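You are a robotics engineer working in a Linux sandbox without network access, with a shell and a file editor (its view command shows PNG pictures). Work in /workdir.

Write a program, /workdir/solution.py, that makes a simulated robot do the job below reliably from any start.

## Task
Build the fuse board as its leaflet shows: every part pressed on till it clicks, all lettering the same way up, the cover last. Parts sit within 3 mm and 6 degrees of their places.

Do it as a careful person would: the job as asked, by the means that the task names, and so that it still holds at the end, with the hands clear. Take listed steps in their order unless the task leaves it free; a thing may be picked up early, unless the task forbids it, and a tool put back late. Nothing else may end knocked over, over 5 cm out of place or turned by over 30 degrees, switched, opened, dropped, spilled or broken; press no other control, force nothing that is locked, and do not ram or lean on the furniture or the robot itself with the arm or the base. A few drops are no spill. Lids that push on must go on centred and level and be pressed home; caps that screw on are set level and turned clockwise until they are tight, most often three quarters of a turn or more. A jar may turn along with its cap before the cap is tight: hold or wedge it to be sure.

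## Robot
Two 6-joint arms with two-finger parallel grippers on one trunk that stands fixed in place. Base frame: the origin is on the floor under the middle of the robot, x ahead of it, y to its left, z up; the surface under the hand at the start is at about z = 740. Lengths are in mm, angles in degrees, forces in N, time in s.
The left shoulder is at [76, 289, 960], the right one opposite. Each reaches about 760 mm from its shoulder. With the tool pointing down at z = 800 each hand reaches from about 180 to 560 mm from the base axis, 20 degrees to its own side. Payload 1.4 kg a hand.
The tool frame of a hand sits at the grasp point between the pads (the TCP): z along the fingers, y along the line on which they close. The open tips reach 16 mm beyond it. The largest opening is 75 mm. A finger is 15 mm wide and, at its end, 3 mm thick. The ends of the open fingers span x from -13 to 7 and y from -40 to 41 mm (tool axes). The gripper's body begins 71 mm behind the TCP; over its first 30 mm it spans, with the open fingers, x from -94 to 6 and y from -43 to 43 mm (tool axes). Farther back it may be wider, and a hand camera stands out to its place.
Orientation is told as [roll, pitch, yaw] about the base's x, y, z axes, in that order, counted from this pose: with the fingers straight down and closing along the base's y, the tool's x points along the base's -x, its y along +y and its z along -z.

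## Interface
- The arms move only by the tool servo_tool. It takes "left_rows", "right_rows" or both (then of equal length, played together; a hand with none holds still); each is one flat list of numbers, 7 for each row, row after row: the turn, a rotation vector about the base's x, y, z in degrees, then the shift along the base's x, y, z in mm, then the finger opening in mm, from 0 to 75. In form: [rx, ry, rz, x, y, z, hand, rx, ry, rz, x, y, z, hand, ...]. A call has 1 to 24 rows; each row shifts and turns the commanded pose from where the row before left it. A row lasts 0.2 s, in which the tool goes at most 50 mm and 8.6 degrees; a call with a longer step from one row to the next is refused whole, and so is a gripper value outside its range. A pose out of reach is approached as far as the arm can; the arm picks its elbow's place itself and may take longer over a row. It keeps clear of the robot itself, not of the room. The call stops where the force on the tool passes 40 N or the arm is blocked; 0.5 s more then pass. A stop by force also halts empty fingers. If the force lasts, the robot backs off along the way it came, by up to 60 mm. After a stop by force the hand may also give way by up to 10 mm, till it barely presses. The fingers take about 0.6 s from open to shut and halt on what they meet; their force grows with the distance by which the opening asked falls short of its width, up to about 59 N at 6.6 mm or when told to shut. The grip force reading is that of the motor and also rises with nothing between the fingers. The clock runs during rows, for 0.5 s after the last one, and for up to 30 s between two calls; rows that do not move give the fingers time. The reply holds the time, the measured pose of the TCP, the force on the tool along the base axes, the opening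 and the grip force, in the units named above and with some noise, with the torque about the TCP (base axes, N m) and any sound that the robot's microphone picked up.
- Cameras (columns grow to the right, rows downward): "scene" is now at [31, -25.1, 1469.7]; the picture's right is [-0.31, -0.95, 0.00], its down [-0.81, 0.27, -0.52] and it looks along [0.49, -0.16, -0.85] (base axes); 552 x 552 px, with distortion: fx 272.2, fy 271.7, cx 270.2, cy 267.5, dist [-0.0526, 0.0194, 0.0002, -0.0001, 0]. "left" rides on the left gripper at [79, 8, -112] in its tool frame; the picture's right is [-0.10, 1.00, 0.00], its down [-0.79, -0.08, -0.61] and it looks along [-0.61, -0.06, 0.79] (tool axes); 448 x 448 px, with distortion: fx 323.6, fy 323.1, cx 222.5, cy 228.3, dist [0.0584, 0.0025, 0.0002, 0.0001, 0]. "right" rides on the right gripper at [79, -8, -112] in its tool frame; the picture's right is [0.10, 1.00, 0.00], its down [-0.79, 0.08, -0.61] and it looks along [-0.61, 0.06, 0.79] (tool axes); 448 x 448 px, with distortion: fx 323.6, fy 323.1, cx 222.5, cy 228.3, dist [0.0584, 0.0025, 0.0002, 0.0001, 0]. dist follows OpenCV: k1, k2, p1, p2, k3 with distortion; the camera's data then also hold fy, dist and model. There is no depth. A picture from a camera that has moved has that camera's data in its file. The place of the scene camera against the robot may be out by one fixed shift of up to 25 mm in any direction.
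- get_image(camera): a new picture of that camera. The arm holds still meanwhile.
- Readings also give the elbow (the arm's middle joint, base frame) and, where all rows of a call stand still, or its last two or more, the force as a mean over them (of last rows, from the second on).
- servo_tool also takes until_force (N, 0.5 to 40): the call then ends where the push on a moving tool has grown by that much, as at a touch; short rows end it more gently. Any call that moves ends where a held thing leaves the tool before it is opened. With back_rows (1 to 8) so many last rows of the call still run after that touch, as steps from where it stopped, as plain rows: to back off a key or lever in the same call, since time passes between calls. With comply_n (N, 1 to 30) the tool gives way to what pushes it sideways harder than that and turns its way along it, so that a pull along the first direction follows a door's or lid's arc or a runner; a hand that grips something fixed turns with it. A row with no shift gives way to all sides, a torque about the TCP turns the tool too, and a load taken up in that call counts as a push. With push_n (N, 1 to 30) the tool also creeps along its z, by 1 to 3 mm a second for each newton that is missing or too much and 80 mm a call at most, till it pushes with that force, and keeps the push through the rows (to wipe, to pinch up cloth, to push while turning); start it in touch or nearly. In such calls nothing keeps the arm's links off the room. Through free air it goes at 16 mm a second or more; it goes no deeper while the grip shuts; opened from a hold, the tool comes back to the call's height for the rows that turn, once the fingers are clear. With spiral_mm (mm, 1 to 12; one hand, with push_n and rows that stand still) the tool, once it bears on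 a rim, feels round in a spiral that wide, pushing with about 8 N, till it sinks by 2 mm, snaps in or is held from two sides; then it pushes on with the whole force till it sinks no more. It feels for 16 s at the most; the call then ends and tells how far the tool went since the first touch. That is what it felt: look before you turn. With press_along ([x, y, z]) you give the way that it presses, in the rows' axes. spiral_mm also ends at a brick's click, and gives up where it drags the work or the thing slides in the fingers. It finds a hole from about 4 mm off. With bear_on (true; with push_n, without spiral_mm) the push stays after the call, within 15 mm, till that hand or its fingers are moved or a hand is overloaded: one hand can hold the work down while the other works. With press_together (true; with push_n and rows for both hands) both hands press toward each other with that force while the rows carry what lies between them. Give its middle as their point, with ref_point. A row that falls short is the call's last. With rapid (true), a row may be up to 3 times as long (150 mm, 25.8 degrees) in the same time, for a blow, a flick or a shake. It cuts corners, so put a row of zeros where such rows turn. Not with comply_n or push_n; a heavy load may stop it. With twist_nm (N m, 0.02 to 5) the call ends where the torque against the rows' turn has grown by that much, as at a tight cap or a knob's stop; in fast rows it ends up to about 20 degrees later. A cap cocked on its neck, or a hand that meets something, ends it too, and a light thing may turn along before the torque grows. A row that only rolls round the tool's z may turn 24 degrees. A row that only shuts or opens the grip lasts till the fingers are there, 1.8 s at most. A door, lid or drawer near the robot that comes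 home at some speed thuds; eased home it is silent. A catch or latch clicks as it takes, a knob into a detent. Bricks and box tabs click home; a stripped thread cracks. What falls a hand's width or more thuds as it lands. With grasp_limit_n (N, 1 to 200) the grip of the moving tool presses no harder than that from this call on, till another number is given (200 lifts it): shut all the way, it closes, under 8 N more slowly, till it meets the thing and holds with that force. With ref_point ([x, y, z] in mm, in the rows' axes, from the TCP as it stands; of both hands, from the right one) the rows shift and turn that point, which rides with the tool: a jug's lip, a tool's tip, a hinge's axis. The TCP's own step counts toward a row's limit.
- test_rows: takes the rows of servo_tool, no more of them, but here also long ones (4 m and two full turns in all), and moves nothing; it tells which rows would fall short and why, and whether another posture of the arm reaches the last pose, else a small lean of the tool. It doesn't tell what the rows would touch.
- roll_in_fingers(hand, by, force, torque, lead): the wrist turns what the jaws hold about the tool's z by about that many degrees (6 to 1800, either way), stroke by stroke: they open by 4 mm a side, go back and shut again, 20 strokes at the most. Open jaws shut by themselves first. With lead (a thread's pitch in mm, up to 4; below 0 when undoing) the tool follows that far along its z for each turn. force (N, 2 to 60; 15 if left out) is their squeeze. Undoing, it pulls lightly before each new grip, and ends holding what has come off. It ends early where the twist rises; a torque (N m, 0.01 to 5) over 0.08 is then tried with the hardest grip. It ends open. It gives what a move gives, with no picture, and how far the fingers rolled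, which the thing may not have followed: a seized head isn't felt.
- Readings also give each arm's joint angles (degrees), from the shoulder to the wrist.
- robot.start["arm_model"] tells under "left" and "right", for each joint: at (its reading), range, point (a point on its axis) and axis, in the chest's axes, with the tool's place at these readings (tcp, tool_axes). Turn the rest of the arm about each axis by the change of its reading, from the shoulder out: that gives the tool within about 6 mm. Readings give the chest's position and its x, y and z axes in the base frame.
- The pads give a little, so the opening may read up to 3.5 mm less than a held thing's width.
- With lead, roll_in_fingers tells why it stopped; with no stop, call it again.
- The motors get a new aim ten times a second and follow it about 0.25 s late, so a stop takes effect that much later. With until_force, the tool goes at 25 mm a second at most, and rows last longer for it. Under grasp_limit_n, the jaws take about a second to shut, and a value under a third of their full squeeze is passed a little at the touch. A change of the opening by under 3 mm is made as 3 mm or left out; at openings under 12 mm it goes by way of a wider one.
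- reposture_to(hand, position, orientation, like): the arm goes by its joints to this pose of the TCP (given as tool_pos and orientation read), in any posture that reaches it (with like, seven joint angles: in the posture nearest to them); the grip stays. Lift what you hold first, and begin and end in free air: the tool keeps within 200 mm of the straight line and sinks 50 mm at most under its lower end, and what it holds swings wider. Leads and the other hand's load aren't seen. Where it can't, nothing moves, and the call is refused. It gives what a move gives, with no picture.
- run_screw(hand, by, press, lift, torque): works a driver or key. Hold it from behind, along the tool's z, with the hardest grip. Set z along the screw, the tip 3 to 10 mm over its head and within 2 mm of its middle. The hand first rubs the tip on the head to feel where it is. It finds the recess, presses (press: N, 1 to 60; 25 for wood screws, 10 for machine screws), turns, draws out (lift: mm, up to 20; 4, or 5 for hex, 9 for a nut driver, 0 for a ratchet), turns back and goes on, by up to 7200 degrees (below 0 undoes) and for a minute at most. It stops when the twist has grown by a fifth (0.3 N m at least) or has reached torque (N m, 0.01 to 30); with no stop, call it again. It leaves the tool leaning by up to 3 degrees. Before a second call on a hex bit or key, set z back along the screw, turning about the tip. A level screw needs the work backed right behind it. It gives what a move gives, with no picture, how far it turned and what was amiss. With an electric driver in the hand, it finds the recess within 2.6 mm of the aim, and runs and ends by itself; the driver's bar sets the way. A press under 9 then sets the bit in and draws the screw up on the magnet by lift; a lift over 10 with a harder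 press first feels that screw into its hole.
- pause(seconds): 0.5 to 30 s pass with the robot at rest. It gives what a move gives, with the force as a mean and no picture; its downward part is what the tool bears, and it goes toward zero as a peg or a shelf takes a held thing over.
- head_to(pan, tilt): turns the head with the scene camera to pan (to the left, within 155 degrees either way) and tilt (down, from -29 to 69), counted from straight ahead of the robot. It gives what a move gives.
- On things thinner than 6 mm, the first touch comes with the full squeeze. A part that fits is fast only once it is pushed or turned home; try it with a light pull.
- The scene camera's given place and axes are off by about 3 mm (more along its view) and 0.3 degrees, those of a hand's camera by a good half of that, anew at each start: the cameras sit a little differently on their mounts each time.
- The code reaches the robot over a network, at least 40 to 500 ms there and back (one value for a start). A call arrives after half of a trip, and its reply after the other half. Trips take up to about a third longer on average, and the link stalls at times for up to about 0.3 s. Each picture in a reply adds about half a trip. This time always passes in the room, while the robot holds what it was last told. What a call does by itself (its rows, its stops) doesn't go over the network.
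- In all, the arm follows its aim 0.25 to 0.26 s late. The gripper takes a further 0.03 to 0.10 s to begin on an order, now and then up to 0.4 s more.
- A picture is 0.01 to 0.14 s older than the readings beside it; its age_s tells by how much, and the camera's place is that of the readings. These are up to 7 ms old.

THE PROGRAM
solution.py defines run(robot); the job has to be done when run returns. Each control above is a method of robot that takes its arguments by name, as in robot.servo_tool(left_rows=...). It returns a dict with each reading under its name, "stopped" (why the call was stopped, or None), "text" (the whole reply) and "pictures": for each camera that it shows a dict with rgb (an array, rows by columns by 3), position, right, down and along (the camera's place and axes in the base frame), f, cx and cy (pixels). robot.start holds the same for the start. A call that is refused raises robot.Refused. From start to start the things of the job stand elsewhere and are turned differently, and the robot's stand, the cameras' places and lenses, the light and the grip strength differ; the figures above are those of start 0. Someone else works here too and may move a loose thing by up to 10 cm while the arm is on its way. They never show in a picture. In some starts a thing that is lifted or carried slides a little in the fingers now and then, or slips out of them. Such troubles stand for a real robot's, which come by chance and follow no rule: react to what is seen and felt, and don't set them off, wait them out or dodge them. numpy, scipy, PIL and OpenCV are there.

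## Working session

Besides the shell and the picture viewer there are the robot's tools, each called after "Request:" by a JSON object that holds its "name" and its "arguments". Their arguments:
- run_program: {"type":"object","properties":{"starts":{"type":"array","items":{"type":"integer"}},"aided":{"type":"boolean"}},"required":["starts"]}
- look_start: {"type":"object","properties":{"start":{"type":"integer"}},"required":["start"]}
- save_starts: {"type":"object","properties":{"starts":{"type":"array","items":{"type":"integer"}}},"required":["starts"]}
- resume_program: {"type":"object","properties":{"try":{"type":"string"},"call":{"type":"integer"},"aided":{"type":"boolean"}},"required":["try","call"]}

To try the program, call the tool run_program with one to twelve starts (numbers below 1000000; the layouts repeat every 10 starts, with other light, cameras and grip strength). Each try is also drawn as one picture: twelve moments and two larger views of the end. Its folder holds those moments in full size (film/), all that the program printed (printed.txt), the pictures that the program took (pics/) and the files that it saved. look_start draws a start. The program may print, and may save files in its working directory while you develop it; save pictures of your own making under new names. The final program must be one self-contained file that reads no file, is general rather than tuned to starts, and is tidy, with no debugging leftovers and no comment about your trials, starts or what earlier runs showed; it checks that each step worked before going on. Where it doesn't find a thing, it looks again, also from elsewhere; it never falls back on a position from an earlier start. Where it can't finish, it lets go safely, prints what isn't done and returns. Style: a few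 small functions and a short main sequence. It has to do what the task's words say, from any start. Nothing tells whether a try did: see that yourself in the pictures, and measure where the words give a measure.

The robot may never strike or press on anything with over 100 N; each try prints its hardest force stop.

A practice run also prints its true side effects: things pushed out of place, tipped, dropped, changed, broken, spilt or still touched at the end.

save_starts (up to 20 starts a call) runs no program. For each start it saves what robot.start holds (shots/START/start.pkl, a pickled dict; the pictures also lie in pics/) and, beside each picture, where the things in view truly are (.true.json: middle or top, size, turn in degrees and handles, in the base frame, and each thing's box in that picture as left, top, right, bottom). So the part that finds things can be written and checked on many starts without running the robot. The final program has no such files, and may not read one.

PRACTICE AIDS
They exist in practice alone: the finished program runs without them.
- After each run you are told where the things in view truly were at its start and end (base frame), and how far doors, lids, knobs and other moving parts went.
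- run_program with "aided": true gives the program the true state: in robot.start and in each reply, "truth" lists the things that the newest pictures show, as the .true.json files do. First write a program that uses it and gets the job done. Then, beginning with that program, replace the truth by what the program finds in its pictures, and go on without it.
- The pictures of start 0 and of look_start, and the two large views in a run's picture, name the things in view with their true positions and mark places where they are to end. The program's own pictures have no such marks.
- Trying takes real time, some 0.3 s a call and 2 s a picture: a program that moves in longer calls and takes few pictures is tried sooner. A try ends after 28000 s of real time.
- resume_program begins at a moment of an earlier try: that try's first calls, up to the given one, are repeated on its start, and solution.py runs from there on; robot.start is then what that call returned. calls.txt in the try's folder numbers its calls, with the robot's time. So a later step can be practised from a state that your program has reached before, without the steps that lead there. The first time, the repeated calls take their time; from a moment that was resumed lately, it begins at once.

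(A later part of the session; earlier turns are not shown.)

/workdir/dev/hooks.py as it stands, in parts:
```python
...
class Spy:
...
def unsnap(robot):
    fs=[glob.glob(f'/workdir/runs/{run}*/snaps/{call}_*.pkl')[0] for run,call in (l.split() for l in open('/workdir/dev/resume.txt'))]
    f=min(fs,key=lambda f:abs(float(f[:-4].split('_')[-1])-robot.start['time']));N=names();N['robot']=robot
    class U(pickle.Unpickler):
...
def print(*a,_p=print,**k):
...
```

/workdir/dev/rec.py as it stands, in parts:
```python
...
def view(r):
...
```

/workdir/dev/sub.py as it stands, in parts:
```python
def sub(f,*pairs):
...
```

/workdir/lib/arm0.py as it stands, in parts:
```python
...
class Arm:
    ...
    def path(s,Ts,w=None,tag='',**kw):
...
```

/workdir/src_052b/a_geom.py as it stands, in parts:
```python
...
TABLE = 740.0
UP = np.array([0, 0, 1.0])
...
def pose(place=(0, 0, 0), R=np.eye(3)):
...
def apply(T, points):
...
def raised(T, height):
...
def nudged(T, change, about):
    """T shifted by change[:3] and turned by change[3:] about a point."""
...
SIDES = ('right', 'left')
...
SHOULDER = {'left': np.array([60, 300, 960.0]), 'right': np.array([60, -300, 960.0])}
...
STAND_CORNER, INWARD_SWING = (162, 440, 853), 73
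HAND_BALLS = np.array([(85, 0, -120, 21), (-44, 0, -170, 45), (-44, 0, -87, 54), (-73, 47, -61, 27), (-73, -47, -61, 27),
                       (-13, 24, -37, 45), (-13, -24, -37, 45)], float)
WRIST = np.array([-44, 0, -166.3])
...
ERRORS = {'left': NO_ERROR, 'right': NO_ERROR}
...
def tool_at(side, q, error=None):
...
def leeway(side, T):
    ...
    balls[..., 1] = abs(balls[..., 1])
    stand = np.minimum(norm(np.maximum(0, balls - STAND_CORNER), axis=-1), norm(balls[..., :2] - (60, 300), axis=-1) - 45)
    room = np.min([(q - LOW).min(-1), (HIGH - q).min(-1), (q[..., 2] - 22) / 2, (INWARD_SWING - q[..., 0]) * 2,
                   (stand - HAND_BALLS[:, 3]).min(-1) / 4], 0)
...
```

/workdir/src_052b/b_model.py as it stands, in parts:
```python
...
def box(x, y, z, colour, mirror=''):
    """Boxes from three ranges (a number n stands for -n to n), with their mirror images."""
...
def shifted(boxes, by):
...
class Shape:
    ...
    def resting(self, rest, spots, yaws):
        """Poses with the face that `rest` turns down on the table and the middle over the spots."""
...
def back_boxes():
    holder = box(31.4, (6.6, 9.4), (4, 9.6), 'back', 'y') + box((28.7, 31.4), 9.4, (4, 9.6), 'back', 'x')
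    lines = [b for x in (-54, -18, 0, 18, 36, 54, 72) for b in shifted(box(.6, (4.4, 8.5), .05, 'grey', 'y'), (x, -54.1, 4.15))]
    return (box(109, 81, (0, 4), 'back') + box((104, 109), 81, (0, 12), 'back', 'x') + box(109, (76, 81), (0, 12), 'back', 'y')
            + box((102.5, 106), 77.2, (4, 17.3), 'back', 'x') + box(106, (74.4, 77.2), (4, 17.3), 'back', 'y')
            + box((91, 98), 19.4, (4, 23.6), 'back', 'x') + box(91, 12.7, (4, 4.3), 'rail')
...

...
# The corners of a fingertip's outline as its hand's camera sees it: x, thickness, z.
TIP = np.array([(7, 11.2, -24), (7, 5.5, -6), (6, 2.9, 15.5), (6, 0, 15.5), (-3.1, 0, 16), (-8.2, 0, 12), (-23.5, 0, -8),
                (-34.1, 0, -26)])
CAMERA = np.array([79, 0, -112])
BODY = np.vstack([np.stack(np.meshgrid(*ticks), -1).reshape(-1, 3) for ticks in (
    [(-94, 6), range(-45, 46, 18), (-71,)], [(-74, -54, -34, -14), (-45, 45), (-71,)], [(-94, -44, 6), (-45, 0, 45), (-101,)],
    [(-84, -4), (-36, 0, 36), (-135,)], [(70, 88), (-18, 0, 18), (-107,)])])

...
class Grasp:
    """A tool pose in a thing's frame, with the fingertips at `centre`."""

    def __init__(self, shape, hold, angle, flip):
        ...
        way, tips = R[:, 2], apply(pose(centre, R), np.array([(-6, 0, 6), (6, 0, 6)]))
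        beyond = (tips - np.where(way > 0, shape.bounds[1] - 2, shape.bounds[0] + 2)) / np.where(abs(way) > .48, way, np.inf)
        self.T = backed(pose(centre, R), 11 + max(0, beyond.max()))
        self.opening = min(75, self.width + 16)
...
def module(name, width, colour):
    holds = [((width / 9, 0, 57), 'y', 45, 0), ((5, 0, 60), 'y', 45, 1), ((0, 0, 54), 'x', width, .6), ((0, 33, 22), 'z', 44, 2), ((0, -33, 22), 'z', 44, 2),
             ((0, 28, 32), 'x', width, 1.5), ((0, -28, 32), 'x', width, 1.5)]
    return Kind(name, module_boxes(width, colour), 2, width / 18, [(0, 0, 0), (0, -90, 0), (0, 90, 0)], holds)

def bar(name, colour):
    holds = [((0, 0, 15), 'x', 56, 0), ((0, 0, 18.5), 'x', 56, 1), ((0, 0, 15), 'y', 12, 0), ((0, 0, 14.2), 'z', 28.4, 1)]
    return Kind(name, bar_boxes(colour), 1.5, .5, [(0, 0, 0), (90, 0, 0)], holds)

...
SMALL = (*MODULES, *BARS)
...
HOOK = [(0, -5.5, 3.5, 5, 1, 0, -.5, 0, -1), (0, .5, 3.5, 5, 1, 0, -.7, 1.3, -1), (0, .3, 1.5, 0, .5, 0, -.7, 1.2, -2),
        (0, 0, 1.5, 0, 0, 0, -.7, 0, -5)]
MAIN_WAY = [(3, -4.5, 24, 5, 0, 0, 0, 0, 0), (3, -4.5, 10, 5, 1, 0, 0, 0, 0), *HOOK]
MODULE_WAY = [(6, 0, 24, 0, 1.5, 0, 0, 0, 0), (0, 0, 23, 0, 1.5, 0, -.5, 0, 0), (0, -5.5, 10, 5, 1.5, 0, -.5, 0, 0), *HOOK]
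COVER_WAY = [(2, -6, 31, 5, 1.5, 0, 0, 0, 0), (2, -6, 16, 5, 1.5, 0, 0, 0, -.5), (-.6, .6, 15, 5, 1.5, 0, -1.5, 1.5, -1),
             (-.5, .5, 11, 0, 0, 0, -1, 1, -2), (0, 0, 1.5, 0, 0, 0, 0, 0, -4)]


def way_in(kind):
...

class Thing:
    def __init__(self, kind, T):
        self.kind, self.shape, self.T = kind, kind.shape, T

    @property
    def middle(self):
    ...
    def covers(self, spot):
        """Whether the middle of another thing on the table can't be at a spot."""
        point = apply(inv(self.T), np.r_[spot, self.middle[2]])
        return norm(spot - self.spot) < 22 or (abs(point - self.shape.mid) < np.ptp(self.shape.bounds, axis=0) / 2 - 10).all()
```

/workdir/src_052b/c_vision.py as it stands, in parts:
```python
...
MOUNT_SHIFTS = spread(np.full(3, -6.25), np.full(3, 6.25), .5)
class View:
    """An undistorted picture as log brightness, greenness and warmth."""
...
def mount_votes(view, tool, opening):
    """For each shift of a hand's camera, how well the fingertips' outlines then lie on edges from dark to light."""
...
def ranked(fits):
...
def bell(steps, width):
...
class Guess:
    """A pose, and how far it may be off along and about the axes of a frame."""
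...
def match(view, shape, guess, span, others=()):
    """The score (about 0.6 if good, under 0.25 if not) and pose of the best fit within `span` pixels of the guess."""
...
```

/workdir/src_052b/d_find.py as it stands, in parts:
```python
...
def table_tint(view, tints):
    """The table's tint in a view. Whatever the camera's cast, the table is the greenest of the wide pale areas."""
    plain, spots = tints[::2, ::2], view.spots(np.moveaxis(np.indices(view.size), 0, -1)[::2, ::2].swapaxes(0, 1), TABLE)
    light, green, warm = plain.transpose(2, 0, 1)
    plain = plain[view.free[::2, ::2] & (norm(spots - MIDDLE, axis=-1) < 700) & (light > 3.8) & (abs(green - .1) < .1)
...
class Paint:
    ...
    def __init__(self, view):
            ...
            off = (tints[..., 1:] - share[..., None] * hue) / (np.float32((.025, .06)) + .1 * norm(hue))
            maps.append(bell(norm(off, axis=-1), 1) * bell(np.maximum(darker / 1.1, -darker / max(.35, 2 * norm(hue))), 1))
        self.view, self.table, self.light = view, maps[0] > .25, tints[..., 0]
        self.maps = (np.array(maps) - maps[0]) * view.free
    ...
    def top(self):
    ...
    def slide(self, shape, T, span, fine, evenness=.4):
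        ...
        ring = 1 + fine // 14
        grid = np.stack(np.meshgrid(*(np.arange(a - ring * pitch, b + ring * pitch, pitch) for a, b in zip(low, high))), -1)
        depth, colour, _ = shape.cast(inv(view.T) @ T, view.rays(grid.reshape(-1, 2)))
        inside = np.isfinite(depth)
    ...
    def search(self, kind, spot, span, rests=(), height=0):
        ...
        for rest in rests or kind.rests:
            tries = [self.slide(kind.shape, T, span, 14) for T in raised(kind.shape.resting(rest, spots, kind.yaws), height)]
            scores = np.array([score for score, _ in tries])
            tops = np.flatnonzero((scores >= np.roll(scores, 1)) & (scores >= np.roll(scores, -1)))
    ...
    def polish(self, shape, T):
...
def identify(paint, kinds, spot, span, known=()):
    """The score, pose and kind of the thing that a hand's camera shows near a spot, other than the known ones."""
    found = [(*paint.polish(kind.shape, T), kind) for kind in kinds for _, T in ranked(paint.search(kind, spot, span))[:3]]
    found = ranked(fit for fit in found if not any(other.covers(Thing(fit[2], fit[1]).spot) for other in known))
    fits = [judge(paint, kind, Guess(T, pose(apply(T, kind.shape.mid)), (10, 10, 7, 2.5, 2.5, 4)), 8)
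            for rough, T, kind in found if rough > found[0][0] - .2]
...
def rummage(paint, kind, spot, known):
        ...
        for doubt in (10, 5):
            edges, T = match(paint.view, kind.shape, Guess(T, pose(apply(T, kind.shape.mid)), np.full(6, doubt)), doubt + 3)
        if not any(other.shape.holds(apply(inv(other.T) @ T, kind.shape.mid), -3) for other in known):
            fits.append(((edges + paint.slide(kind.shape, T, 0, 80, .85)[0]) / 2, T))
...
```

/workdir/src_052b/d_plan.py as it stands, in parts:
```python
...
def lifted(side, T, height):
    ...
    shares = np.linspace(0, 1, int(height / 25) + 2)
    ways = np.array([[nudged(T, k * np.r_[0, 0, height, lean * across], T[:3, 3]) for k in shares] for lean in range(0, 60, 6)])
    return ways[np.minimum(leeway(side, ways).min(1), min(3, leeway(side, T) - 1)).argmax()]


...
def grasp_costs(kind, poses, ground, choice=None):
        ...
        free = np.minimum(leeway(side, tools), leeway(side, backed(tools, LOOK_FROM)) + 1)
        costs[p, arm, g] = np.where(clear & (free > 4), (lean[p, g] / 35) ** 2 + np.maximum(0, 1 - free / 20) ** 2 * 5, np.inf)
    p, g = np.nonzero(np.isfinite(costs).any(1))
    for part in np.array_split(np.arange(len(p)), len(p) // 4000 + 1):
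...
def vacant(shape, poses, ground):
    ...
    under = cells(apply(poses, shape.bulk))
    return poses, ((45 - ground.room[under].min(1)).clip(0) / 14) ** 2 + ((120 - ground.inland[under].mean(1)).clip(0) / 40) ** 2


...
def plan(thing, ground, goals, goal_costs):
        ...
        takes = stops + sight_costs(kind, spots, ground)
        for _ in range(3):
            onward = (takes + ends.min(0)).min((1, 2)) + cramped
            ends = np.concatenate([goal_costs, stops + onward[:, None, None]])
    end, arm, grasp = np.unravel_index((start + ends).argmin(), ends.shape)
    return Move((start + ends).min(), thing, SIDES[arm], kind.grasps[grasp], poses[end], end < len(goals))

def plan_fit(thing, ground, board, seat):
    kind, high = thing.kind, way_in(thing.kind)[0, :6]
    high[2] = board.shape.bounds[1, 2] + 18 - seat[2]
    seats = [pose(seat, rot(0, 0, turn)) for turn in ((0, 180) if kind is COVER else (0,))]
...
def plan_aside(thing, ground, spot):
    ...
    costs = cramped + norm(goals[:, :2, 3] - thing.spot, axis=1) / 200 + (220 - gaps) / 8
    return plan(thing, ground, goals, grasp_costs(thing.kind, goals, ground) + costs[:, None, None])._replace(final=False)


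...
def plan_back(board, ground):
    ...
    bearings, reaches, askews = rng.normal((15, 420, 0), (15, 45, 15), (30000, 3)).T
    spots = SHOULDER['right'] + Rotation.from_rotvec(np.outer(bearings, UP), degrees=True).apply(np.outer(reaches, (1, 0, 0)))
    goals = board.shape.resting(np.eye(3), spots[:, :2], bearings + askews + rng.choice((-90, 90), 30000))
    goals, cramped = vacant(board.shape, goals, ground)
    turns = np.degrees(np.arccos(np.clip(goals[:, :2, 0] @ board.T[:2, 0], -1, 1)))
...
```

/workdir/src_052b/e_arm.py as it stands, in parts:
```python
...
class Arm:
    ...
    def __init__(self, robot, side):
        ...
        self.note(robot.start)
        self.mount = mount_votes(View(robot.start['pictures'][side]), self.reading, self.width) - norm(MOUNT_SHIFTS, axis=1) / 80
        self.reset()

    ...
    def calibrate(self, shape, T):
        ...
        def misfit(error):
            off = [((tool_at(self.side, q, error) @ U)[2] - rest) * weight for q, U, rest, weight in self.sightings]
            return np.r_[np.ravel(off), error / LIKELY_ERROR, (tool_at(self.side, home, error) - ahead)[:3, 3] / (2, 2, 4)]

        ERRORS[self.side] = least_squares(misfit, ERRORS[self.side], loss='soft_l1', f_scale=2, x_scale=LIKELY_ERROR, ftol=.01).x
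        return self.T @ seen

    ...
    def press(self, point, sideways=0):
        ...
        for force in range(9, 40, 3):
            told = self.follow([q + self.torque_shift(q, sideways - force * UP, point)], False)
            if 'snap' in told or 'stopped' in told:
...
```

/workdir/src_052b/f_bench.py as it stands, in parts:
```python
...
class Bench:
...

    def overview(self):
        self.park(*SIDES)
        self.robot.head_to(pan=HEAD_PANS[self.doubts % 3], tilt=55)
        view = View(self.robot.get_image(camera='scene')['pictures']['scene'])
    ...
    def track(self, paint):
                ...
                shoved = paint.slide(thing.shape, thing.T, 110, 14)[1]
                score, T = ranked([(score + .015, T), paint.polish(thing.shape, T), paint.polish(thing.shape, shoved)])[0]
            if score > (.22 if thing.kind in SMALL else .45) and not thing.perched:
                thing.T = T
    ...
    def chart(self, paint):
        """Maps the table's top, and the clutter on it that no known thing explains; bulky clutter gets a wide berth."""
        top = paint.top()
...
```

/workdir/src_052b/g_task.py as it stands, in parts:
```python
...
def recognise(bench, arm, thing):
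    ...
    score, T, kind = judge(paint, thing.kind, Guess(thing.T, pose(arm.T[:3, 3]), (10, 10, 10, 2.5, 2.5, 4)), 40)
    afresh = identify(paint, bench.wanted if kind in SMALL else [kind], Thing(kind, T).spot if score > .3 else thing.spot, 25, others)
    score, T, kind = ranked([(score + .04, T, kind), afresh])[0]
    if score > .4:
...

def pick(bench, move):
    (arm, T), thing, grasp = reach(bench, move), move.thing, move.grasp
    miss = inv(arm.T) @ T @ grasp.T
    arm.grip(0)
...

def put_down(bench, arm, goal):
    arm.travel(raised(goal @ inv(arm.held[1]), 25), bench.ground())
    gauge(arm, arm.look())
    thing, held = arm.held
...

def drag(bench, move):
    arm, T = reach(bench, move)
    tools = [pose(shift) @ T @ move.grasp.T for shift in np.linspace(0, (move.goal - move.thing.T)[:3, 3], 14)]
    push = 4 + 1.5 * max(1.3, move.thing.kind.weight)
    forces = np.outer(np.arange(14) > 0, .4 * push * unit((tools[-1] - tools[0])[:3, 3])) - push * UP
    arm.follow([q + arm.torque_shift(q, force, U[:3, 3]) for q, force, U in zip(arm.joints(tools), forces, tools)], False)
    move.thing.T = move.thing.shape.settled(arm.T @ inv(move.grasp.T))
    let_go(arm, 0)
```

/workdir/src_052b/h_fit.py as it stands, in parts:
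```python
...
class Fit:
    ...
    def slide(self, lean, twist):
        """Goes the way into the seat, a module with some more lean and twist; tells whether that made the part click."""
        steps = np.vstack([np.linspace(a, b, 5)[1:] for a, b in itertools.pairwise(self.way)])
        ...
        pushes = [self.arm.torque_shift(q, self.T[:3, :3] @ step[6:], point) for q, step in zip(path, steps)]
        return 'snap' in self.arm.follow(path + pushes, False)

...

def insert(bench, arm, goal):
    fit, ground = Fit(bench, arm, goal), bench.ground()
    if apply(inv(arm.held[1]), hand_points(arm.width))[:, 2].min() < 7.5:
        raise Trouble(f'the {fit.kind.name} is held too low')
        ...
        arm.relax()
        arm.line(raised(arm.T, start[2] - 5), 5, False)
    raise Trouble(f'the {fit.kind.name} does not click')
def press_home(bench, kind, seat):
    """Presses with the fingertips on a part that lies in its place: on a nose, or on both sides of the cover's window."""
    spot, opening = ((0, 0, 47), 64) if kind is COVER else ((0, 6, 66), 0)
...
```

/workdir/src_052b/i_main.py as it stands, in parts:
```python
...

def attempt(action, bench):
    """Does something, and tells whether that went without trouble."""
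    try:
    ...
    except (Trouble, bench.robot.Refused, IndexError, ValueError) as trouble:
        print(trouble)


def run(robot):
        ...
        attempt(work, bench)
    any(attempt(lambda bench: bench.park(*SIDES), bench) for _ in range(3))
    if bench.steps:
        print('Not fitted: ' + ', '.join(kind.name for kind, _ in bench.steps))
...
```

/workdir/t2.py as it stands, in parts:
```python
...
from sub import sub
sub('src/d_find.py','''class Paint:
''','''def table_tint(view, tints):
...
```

```bash
cd /workdir; cat > /tmp/e1.py <<'EOF'
import sys; sys.path.insert(0,'/workdir/dev')
from sub import sub
sub('src/a_geom.py',
"""HAND_BALLS = np.array([(85, 0, -120, 21), (-44, 0, -170, 45), (-44, 0, -87, 54), (-73, 47, -61, 27), (-73, -47, -61, 27),
                       (-13, 24, -37, 45), (-13, -24, -37, 45)], float)""",
"""HAND_BALLS = np.array([(85, 0, -120, 21), (-44, 0, -170, 45), (-44, 0, -87, 54), (-73, 47, -61, 27),
                       (-73, -47, -61, 27), (-13, 24, -37, 45), (-13, -24, -37, 45)], float)""",
"""    stand = np.minimum(norm(np.maximum(0, balls - STAND_CORNER), axis=-1), norm(balls[..., :2] - (60, 300), axis=-1) - 45)
""",
"""    post = norm(balls[..., :2] - SHOULDER['left'][:2], axis=-1) - 45
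    stand = np.minimum(norm(np.maximum(0, balls - STAND_CORNER), axis=-1), post)
""")
sub('src/b_model.py',
"""    lines = [b for x in (-54, -18, 0, 18, 36, 54, 72) for b in shifted(box(.6, (4.4, 8.5), .05, 'grey', 'y'), (x, -54.1, 4.15))]
    return (box(109, 81, (0, 4), 'back') + box((104, 109), 81, (0, 12), 'back', 'x') + box(109, (76, 81), (0, 12), 'back', 'y')
""",
"""    line = box(.6, (4.4, 8.5), .05, 'grey', 'y')
    lines = [b for x in (-54, -18, 0, 18, 36, 54, 72) for b in shifted(line, (x, -54.1, 4.15))]
    return (box(109, 81, (0, 4), 'back')
            + box((104, 109), 81, (0, 12), 'back', 'x') + box(109, (76, 81), (0, 12), 'back', 'y')
""",
"""TIP = np.array([(7, 11.2, -24), (7, 5.5, -6), (6, 2.9, 15.5), (6, 0, 15.5), (-3.1, 0, 16), (-8.2, 0, 12), (-23.5, 0, -8),
                (-34.1, 0, -26)])""",
"""TIP = np.array([(7, 11.2, -24), (7, 5.5, -6), (6, 2.9, 15.5), (6, 0, 15.5), (-3.1, 0, 16), (-8.2, 0, 12),
                (-23.5, 0, -8), (-34.1, 0, -26)])""",
"""    [(-94, 6), range(-45, 46, 18), (-71,)], [(-74, -54, -34, -14), (-45, 45), (-71,)], [(-94, -44, 6), (-45, 0, 45), (-101,)],
    [(-84, -4), (-36, 0, 36), (-135,)], [(70, 88), (-18, 0, 18), (-107,)])])""",
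"""    [(-94, 6), range(-45, 46, 18), (-71,)], [(-74, -54, -34, -14), (-45, 45), (-71,)],
    [(-94, -44, 6), (-45, 0, 45), (-101,)], [(-84, -4), (-36, 0, 36), (-135,)], [(70, 88), (-18, 0, 18), (-107,)])])""",
"""        beyond = (tips - np.where(way > 0, shape.bounds[1] - 2, shape.bounds[0] + 2)) / np.where(abs(way) > .48, way, np.inf)
""",
"""        far_side = np.where(way > 0, shape.bounds[1] - 2, shape.bounds[0] + 2)
        beyond = (tips - far_side) / np.where(abs(way) > .48, way, np.inf)
""",
"""    holds = [((width / 9, 0, 57), 'y', 45, 0), ((5, 0, 60), 'y', 45, 1), ((0, 0, 54), 'x', width, .6), ((0, 33, 22), 'z', 44, 2), ((0, -33, 22), 'z', 44, 2),
             ((0, 28, 32), 'x', width, 1.5), ((0, -28, 32), 'x', width, 1.5)]""",
"""    holds = [((width / 9, 0, 57), 'y', 45, 0), ((5, 0, 60), 'y', 45, 1), ((0, 0, 54), 'x', width, .6),
             ((0, 33, 22), 'z', 44, 2), ((0, -33, 22), 'z', 44, 2),
             ((0, 28, 32), 'x', width, 1.5), ((0, -28, 32), 'x', width, 1.5)]""",
"""    holds = [((0, 0, 15), 'x', 56, 0), ((0, 0, 18.5), 'x', 56, 1), ((0, 0, 15), 'y', 12, 0), ((0, 0, 14.2), 'z', 28.4, 1)]""",
"""    holds = [((0, 0, 15), 'x', 56, 0), ((0, 0, 18.5), 'x', 56, 1), ((0, 0, 15), 'y', 12, 0),
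             ((0, 0, 14.2), 'z', 28.4, 1)]""",
"""MODULE_WAY = [(6, 0, 24, 0, 1.5, 0, 0, 0, 0), (0, 0, 23, 0, 1.5, 0, -.5, 0, 0), (0, -5.5, 10, 5, 1.5, 0, -.5, 0, 0), *HOOK]
COVER_WAY = [(2, -6, 31, 5, 1.5, 0, 0, 0, 0), (2, -6, 16, 5, 1.5, 0, 0, 0, -.5), (-.6, .6, 15, 5, 1.5, 0, -1.5, 1.5, -1),
             (-.5, .5, 11, 0, 0, 0, -1, 1, -2), (0, 0, 1.5, 0, 0, 0, 0, 0, -4)]""",
"""MODULE_WAY = [(6, 0, 24, 0, 1.5, 0, 0, 0, 0), (0, 0, 23, 0, 1.5, 0, -.5, 0, 0),
              (0, -5.5, 10, 5, 1.5, 0, -.5, 0, 0), *HOOK]
COVER_WAY = [(2, -6, 31, 5, 1.5, 0, 0, 0, 0), (2, -6, 16, 5, 1.5, 0, 0, 0, -.5),
             (-.6, .6, 15, 5, 1.5, 0, -1.5, 1.5, -1), (-.5, .5, 11, 0, 0, 0, -1, 1, -2),
             (0, 0, 1.5, 0, 0, 0, 0, 0, -4)]""",
"""        point = apply(inv(self.T), np.r_[spot, self.middle[2]])
        return norm(spot - self.spot) < 22 or (abs(point - self.shape.mid) < np.ptp(self.shape.bounds, axis=0) / 2 - 10).all()""",
"""        off = abs(apply(inv(self.T), np.r_[spot, self.middle[2]]) - self.shape.mid)
        return norm(spot - self.spot) < 22 or (off < np.ptp(self.shape.bounds, axis=0) / 2 - 10).all()""",
'''    """A tool pose in a thing's frame, with the fingertips at `centre`."""''',
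'''    """A tool pose in a thing's frame. A hold tells the fingertips' place, their closing axis, the width and a cost."""''',
'''class Thing:
''','''class Thing:
    """A thing of some kind at a pose."""

''')
sub('src/d_find.py',
"""    plain, spots = tints[::2, ::2], view.spots(np.moveaxis(np.indices(view.size), 0, -1)[::2, ::2].swapaxes(0, 1), TABLE)
""",
"""    plain, spots = tints[::2, ::2], view.spots(np.indices(view.size).T[::2, ::2], TABLE)
""",
"""            maps.append(bell(norm(off, axis=-1), 1) * bell(np.maximum(darker / 1.1, -darker / max(.35, 2 * norm(hue))), 1))
""",
"""            shade = np.maximum(darker / 1.1, -darker / max(.35, 2 * norm(hue)))
            maps.append(bell(norm(off, axis=-1), 1) * bell(shade, 1))
""",
"""        grid = np.stack(np.meshgrid(*(np.arange(a - ring * pitch, b + ring * pitch, pitch) for a, b in zip(low, high))), -1)
""",
"""        lines = [np.arange(a - ring * pitch, b + ring * pitch, pitch) for a, b in zip(low, high)]
        grid = np.stack(np.meshgrid(*lines), -1)
""",
"""            tries = [self.slide(kind.shape, T, span, 14) for T in raised(kind.shape.resting(rest, spots, kind.yaws), height)]
""",
"""            poses = raised(kind.shape.resting(rest, spots, kind.yaws), height)
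            tries = [self.slide(kind.shape, T, span, 14) for T in poses]
""",
"""    found = [(*paint.polish(kind.shape, T), kind) for kind in kinds for _, T in ranked(paint.search(kind, spot, span))[:3]]
""",
"""    found = [(*paint.polish(kind.shape, T), kind)
             for kind in kinds for _, T in ranked(paint.search(kind, spot, span))[:3]]
""",
"""            edges, T = match(paint.view, kind.shape, Guess(T, pose(apply(T, kind.shape.mid)), np.full(6, doubt)), doubt + 3)
""",
"""            guess = Guess(T, pose(apply(T, kind.shape.mid)), np.full(6, doubt))
            edges, T = match(paint.view, kind.shape, guess, doubt + 3)
""")
sub('src/d_plan.py',
"""    ways = np.array([[nudged(T, k * np.r_[0, 0, height, lean * across], T[:3, 3]) for k in shares] for lean in range(0, 60, 6)])
""",
"""    ways = np.array([[nudged(T, k * np.r_[0, 0, height, lean * across], T[:3, 3]) for k in shares]
                     for lean in range(0, 60, 6)])
""",
"""        costs[p, arm, g] = np.where(clear & (free > 4), (lean[p, g] / 35) ** 2 + np.maximum(0, 1 - free / 20) ** 2 * 5, np.inf)
""",
"""        strain = (lean[p, g] / 35) ** 2 + np.maximum(0, 1 - free / 20) ** 2 * 5
        costs[p, arm, g] = np.where(clear & (free > 4), strain, np.inf)
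""",
"""    return poses, ((45 - ground.room[under].min(1)).clip(0) / 14) ** 2 + ((120 - ground.inland[under].mean(1)).clip(0) / 40) ** 2
""",
"""    cramped, edgy = (45 - ground.room[under].min(1)).clip(0), (120 - ground.inland[under].mean(1)).clip(0)
    return poses, (cramped / 14) ** 2 + (edgy / 40) ** 2
""",
"""    return plan(thing, ground, goals, grasp_costs(thing.kind, goals, ground) + costs[:, None, None])._replace(final=False)
""",
"""    move = plan(thing, ground, goals, grasp_costs(thing.kind, goals, ground) + costs[:, None, None])
    return move._replace(final=False)
""",
"""    spots = SHOULDER['right'] + Rotation.from_rotvec(np.outer(bearings, UP), degrees=True).apply(np.outer(reaches, (1, 0, 0)))
    goals = board.shape.resting(np.eye(3), spots[:, :2], bearings + askews + rng.choice((-90, 90), 30000))
""",
"""    outward = np.column_stack([np.cos(np.radians(bearings)), np.sin(np.radians(bearings))])
    spots = SHOULDER['right'][:2] + reaches[:, None] * outward
    goals = board.shape.resting(np.eye(3), spots, bearings + askews + rng.choice((-90, 90), 30000))
""",
'''def plan_fit(thing, ground, board, seat):
''','''def plan_fit(thing, ground, board, seat):
    """The first move of the cheapest way of a part into its seat."""
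''')
sub('src/e_arm.py',
"""        self.mount = mount_votes(View(robot.start['pictures'][side]), self.reading, self.width) - norm(MOUNT_SHIFTS, axis=1) / 80
""",
"""        view = View(robot.start['pictures'][side])
        self.mount = mount_votes(view, self.reading, self.width) - norm(MOUNT_SHIFTS, axis=1) / 80
""",
"""            return np.r_[np.ravel(off), error / LIKELY_ERROR, (tool_at(self.side, home, error) - ahead)[:3, 3] / (2, 2, 4)]

        ERRORS[self.side] = least_squares(misfit, ERRORS[self.side], loss='soft_l1', f_scale=2, x_scale=LIKELY_ERROR, ftol=.01).x
""",
"""            drift = (tool_at(self.side, home, error) - ahead)[:3, 3]
            return np.r_[np.ravel(off), error / LIKELY_ERROR, drift / (2, 2, 4)]

        fit = least_squares(misfit, ERRORS[self.side], loss='soft_l1', f_scale=2, x_scale=LIKELY_ERROR, ftol=.01)
        ERRORS[self.side] = fit.x
""")
sub('src/f_bench.py',
'''"""Maps the table's top, and the clutter on it that no known thing explains; bulky clutter gets a wide berth."""''',
'''"""Maps the table's top and the clutter that no known thing explains; bulky clutter gets a wide berth."""''',
'''    def overview(self):
''','''    def overview(self):
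        """A picture from the head, with the arms out of the way."""
''')
sub('src/g_task.py',
"""    afresh = identify(paint, bench.wanted if kind in SMALL else [kind], Thing(kind, T).spot if score > .3 else thing.spot, 25, others)
""",
"""    spot = Thing(kind, T).spot if score > .3 else thing.spot
    afresh = identify(paint, bench.wanted if kind in SMALL else [kind], spot, 25, others)
""",
"""    arm.follow([q + arm.torque_shift(q, force, U[:3, 3]) for q, force, U in zip(arm.joints(tools), forces, tools)], False)
""",
"""    path = [q + arm.torque_shift(q, force, U[:3, 3]) for q, force, U in zip(arm.joints(tools), forces, tools)]
    arm.follow(path, free=False)
""",
'''def pick(bench, move):
''','''def pick(bench, move):
    """Grips and lifts a thing, and returns the arm that holds it."""
''',
'''def put_down(bench, arm, goal):
''','''def put_down(bench, arm, goal):
    """Lowers the held thing at a place till the table bears it."""
''',
'''def drag(bench, move):
''','''def drag(bench, move):
    """Draws a thing over the table with the shut fingertips on its top."""
''')
sub('src/h_fit.py',
'''"""Goes the way into the seat, a module with some more lean and twist; tells whether that made the part click."""''',
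'''"""Goes the way into the seat, a module with some more lean and twist; tells whether the part clicked."""''',
'''"""Presses with the fingertips on a part that lies in its place: on a nose, or on both sides of the cover's window."""''',
'''"""Presses with the fingertips on a part in its place: on its nose, or on both sides of the cover's window."""''',
'''def insert(bench, arm, goal):
''','''def insert(bench, arm, goal):
    """Brings the held part into its seat, and tries that a few times in slightly different ways."""
''',
'''return 'snap' in self.arm.follow(path + pushes, False)''','''return 'snap' in self.arm.follow(path + pushes, free=False)''',
'''arm.line(raised(arm.T, start[2] - 5), 5, False)''','''arm.line(raised(arm.T, start[2] - 5), 5, free=False)''')
sub('src/e_arm.py','''sideways - force * UP, point)], False)''','''sideways - force * UP, point)], free=False)''')
EOF
python3 /tmp/e1.py; awk 'length>120 {print FILENAME":"FNR":"length}' src/?_*.py
python3 - <<'EOF'
import numpy as np
size=np.array([7,5])
a=np.moveaxis(np.indices(size), 0, -1)[::2, ::2].swapaxes(0, 1); b=np.indices(size).T[::2, ::2]
print(a.shape,b.shape,(a==b).all())
EOF
cat dev/hooks.py | head -80
```

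```text
src/f_bench.py:86:122
(3, 4, 2) (3, 4, 2) True
import pickle,time,traceback
LOG=open('log.txt','w');REC=[];STATE=dict(calls=0,truth=[],t=0,pic=0,nth=-1)
def log(*a): print('%3d %4.0f'%(STATE['calls'],STATE['t']),*a,file=LOG,flush=True)
SEEN={}
def moved(truth):
    held=[a.held[0].kind for a in STATE.get('arms',{}).values() if a.held]+STATE.get('last',[])
    for o in truth:
        if o['name'][:7] in('black l','green l'):
            both=sorted(tuple(p['centre']) for p in truth if p['name']==o['name'])
            if len(both)<2: continue
        old=SEEN.setdefault(o['name'],[]);new=np.r_[o['centre'],o['yaw'],o['tilt']];n=2 if o['name'][:7] in('black l','green l') else 1
        if o['name'] not in KIND: continue
        d=[norm((p-new)[:3]) for p in old]
        if len(old)<n and (not d or min(d)>12): old.append(new);continue
        if n==2 and min(d)>3.5:
            other=[p['centre'] for p in truth if p['name']==o['name'] and p is not o][0]
            d=[-norm(p[:3]-other) for p in old];k=int(np.argmin(d))
            if KIND[o['name']] not in held: log('   ** moved',o['name'],old[k],'->',new)
            old[k]=new;continue
        k=int(np.argmin(d))
        if d[k]>3.5:
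            if KIND[o['name']] not in held and KIND[o['name']] not in STATE.get('built',[]): log('   ** moved',o['name'],old[k],'->',new)
            old[k]=new
class Spy:
    def __init__(s,robot): s.r=robot;s.start=robot.start;s.Refused=robot.Refused
    def __getattr__(s,name):
        f=getattr(s.r,name)
        def call(**k):
            r=f(**k);STATE['calls']+=1;STATE['t']=r.get('time',STATE['t'])
            if r.get('truth'): moved(r['truth'])
            if name=='get_image': STATE['truth']=r.get('truth',[]);STATE['nth']+=1;STATE['pic']=(STATE['calls'],k['camera'],STATE['nth'])
            heard=[l[:300] for l in r['text'].split('\n') if l.strip() and not l.strip().startswith(('time:','left_','right_','chest','head pan','truth','stops so far',' stops so far','left joints allow','right joints allow'))] if name!='get_image' else []
            if heard or r.get('stopped'): log('   !!',name,heard,r.get('stopped'))
            return r
        return call
def kname(shape):
    for k in (BACK,COVER,LEAFLET,*SMALL):
        if k.shape is shape: return k.name
    return 'board%d'%len(shape.boxes)
def truth_near(p,r=45):
    return ['%s %s y%d t%d z%s'%(o['name'][:11],o['centre'][:2],o['yaw'],o['tilt'],o['foot_top_z'][0]) for o in STATE['truth'] if norm(np.array(o['centre'][:2])-p[:2])<r]
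def truth_board():
    B=[o for o in STATE['truth'] if o['name']=='fuse board back']
    if not B: return ''
    B=B[0];R=rot(0,0,B['yaw']);out=['back %s y%d t%d'%(B['centre'][:2],B['yaw'],B['tilt'])]
    for o in STATE['truth']:
        d=(np.array(o['centre'])-B['centre'])@R
        if o is not B and abs(d[0])<115 and abs(d[1])<85: out.append('%s(%.1f,%.1f,%.0f y%d t%d)'%(o['name'][:5],d[0],d[1],o['foot_top_z'][0]-740,(o['yaw']-B['yaw']+180)%360-180,o['tilt']))
    return ' '.join(out)
def wrap(owner,name,before=None,after=None):
    f=owner[name] if isinstance(owner,dict) else getattr(owner,name)
    def g(*a,**k):
        if before: before(*a,**k)
        r=f(*a,**k)
        if after: after(r,*a,**k)
        return r
    if isinstance(owner,dict): owner[name]=g
    else: setattr(owner,name,g)
G=globals()
def a_look(r,arm):
    m=MOUNT_SHIFTS[arm.mount.argmax()];r.tool,r.width,r.pic,r.fix=arm.T,arm.width,STATE['pic'],arm.T@pose(m)@inv(arm.reading)
    if norm(m-STATE.get(arm.side,99))>.9: STATE[arm.side]=m;log('    mount',arm.side,m)
wrap(Arm,'look',after=a_look)
QUIET=[0]
def a_match(r,view,shape,guess,span,others=()):
    if QUIET[0]: return
    d=inv(guess.frame)@r[1]@inv(guess.T)@guess.frame
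    log('    match',kname(shape),'%.2f'%r[0],six(d),'pic',view.pic[0])
    REC.append(dict(fix=view.fix,pic=view.pic,nth=view.pic[2],tool=view.tool,width=view.width,shape=kname(shape),guess=guess.T,frame=guess.frame,doubt=guess.certainty**-.5,span=span,T=r[1],score=r[0],others=[(kname(s),T) for s,T in others],truth=STATE['truth']))
wrap(G,'match',after=a_match)
def b_id(*a,**k): QUIET[0]=1
def a_id(r,paint,kinds,spot,span,known=()):
    QUIET[0]=0;view=paint.view
    if r[2] is None: return log('    identify nothing',spot,truth_near(spot))
    t=Thing(r[2],r[1]);log('    identify',r[2].name,'%.2f'%r[0],t.middle,'off',t.spot-spot,'yaw %d up %.2f'%(yaw_of(r[1]),r[1][2,2]),truth_near(t.spot,30),'pic',view.pic[0])
    REC.append(dict(fix=view.fix,pic=view.pic,nth=view.pic[2],tool=view.tool,width=view.width,shape=kname(r[2].shape),T=r[1],score=r[0],others=[],truth=STATE['truth']))
wrap(G,'identify',b_id,a_id)
def a_rum(r,paint,kind,spot,known):
    QUIET[0]=0;view=paint.view;t=Thing(kind,r[1]);log('    rummage',kind.name,'%.2f'%r[0],t.middle,'off',t.spot-spot,'up',r[1][2,:3],[s for s in truth_near(spot,110) if s[:7]==kind.name[:7] or s[:6]==kind.name[:6]],'pic',view.pic[0])
    REC.append(dict(fix=view.fix,pic=view.pic,nth=view.pic[2],tool=view.tool,width=view.width,shape=kind.name,T=r[1],score=r[0],others=[],truth=STATE['truth'],spot=spot,known=[(kname(t.shape),t.T) for t in STATE['bench'].things]))
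```

```bash
cd /workdir; sed -n 84,88p src/f_bench.py; cat > /tmp/e2.py <<'EOF'
import sys; sys.path.insert(0,'/workdir/dev')
from sub import sub
sub('src/f_bench.py',
"""                score, T = ranked([(score + .015, T), paint.polish(thing.shape, T), paint.polish(thing.shape, shoved)])[0]
""",
"""                score, T = ranked([(score + .015, T), *(paint.polish(thing.shape, U) for U in (T, shoved))])[0]
""")
sub('src/i_main.py',
"""    any(attempt(lambda bench: bench.park(*SIDES), bench) for _ in range(3))
""",
"""    for _ in range(3):
        if attempt(clear_hands, bench):
            break
""",
'''def attempt(action, bench):
''','''def clear_hands(bench):
    bench.park(*SIDES)


def attempt(action, bench):
''',
"""        print(trouble)
""","""        print(trouble)
        return False
""")
EOF
python3 /tmp/e2.py; awk 'length>120 {print FILENAME":"FNR":"length}' src/?_*.py; sed -n 80,200p dev/hooks.py | grep -n -A14 "def attempt\|attempt" | head -60; python3 build.py; cat dev/sim1.txt
```

```text
            if thing.kind not in SMALL:
                shoved = paint.slide(thing.shape, thing.T, 110, 14)[1]
                score, T = ranked([(score + .015, T), paint.polish(thing.shape, T), paint.polish(thing.shape, shoved)])[0]
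            if score > (.22 if thing.kind in SMALL else .45) and not thing.perched:
                thing.T = T
built 1651 lines
```

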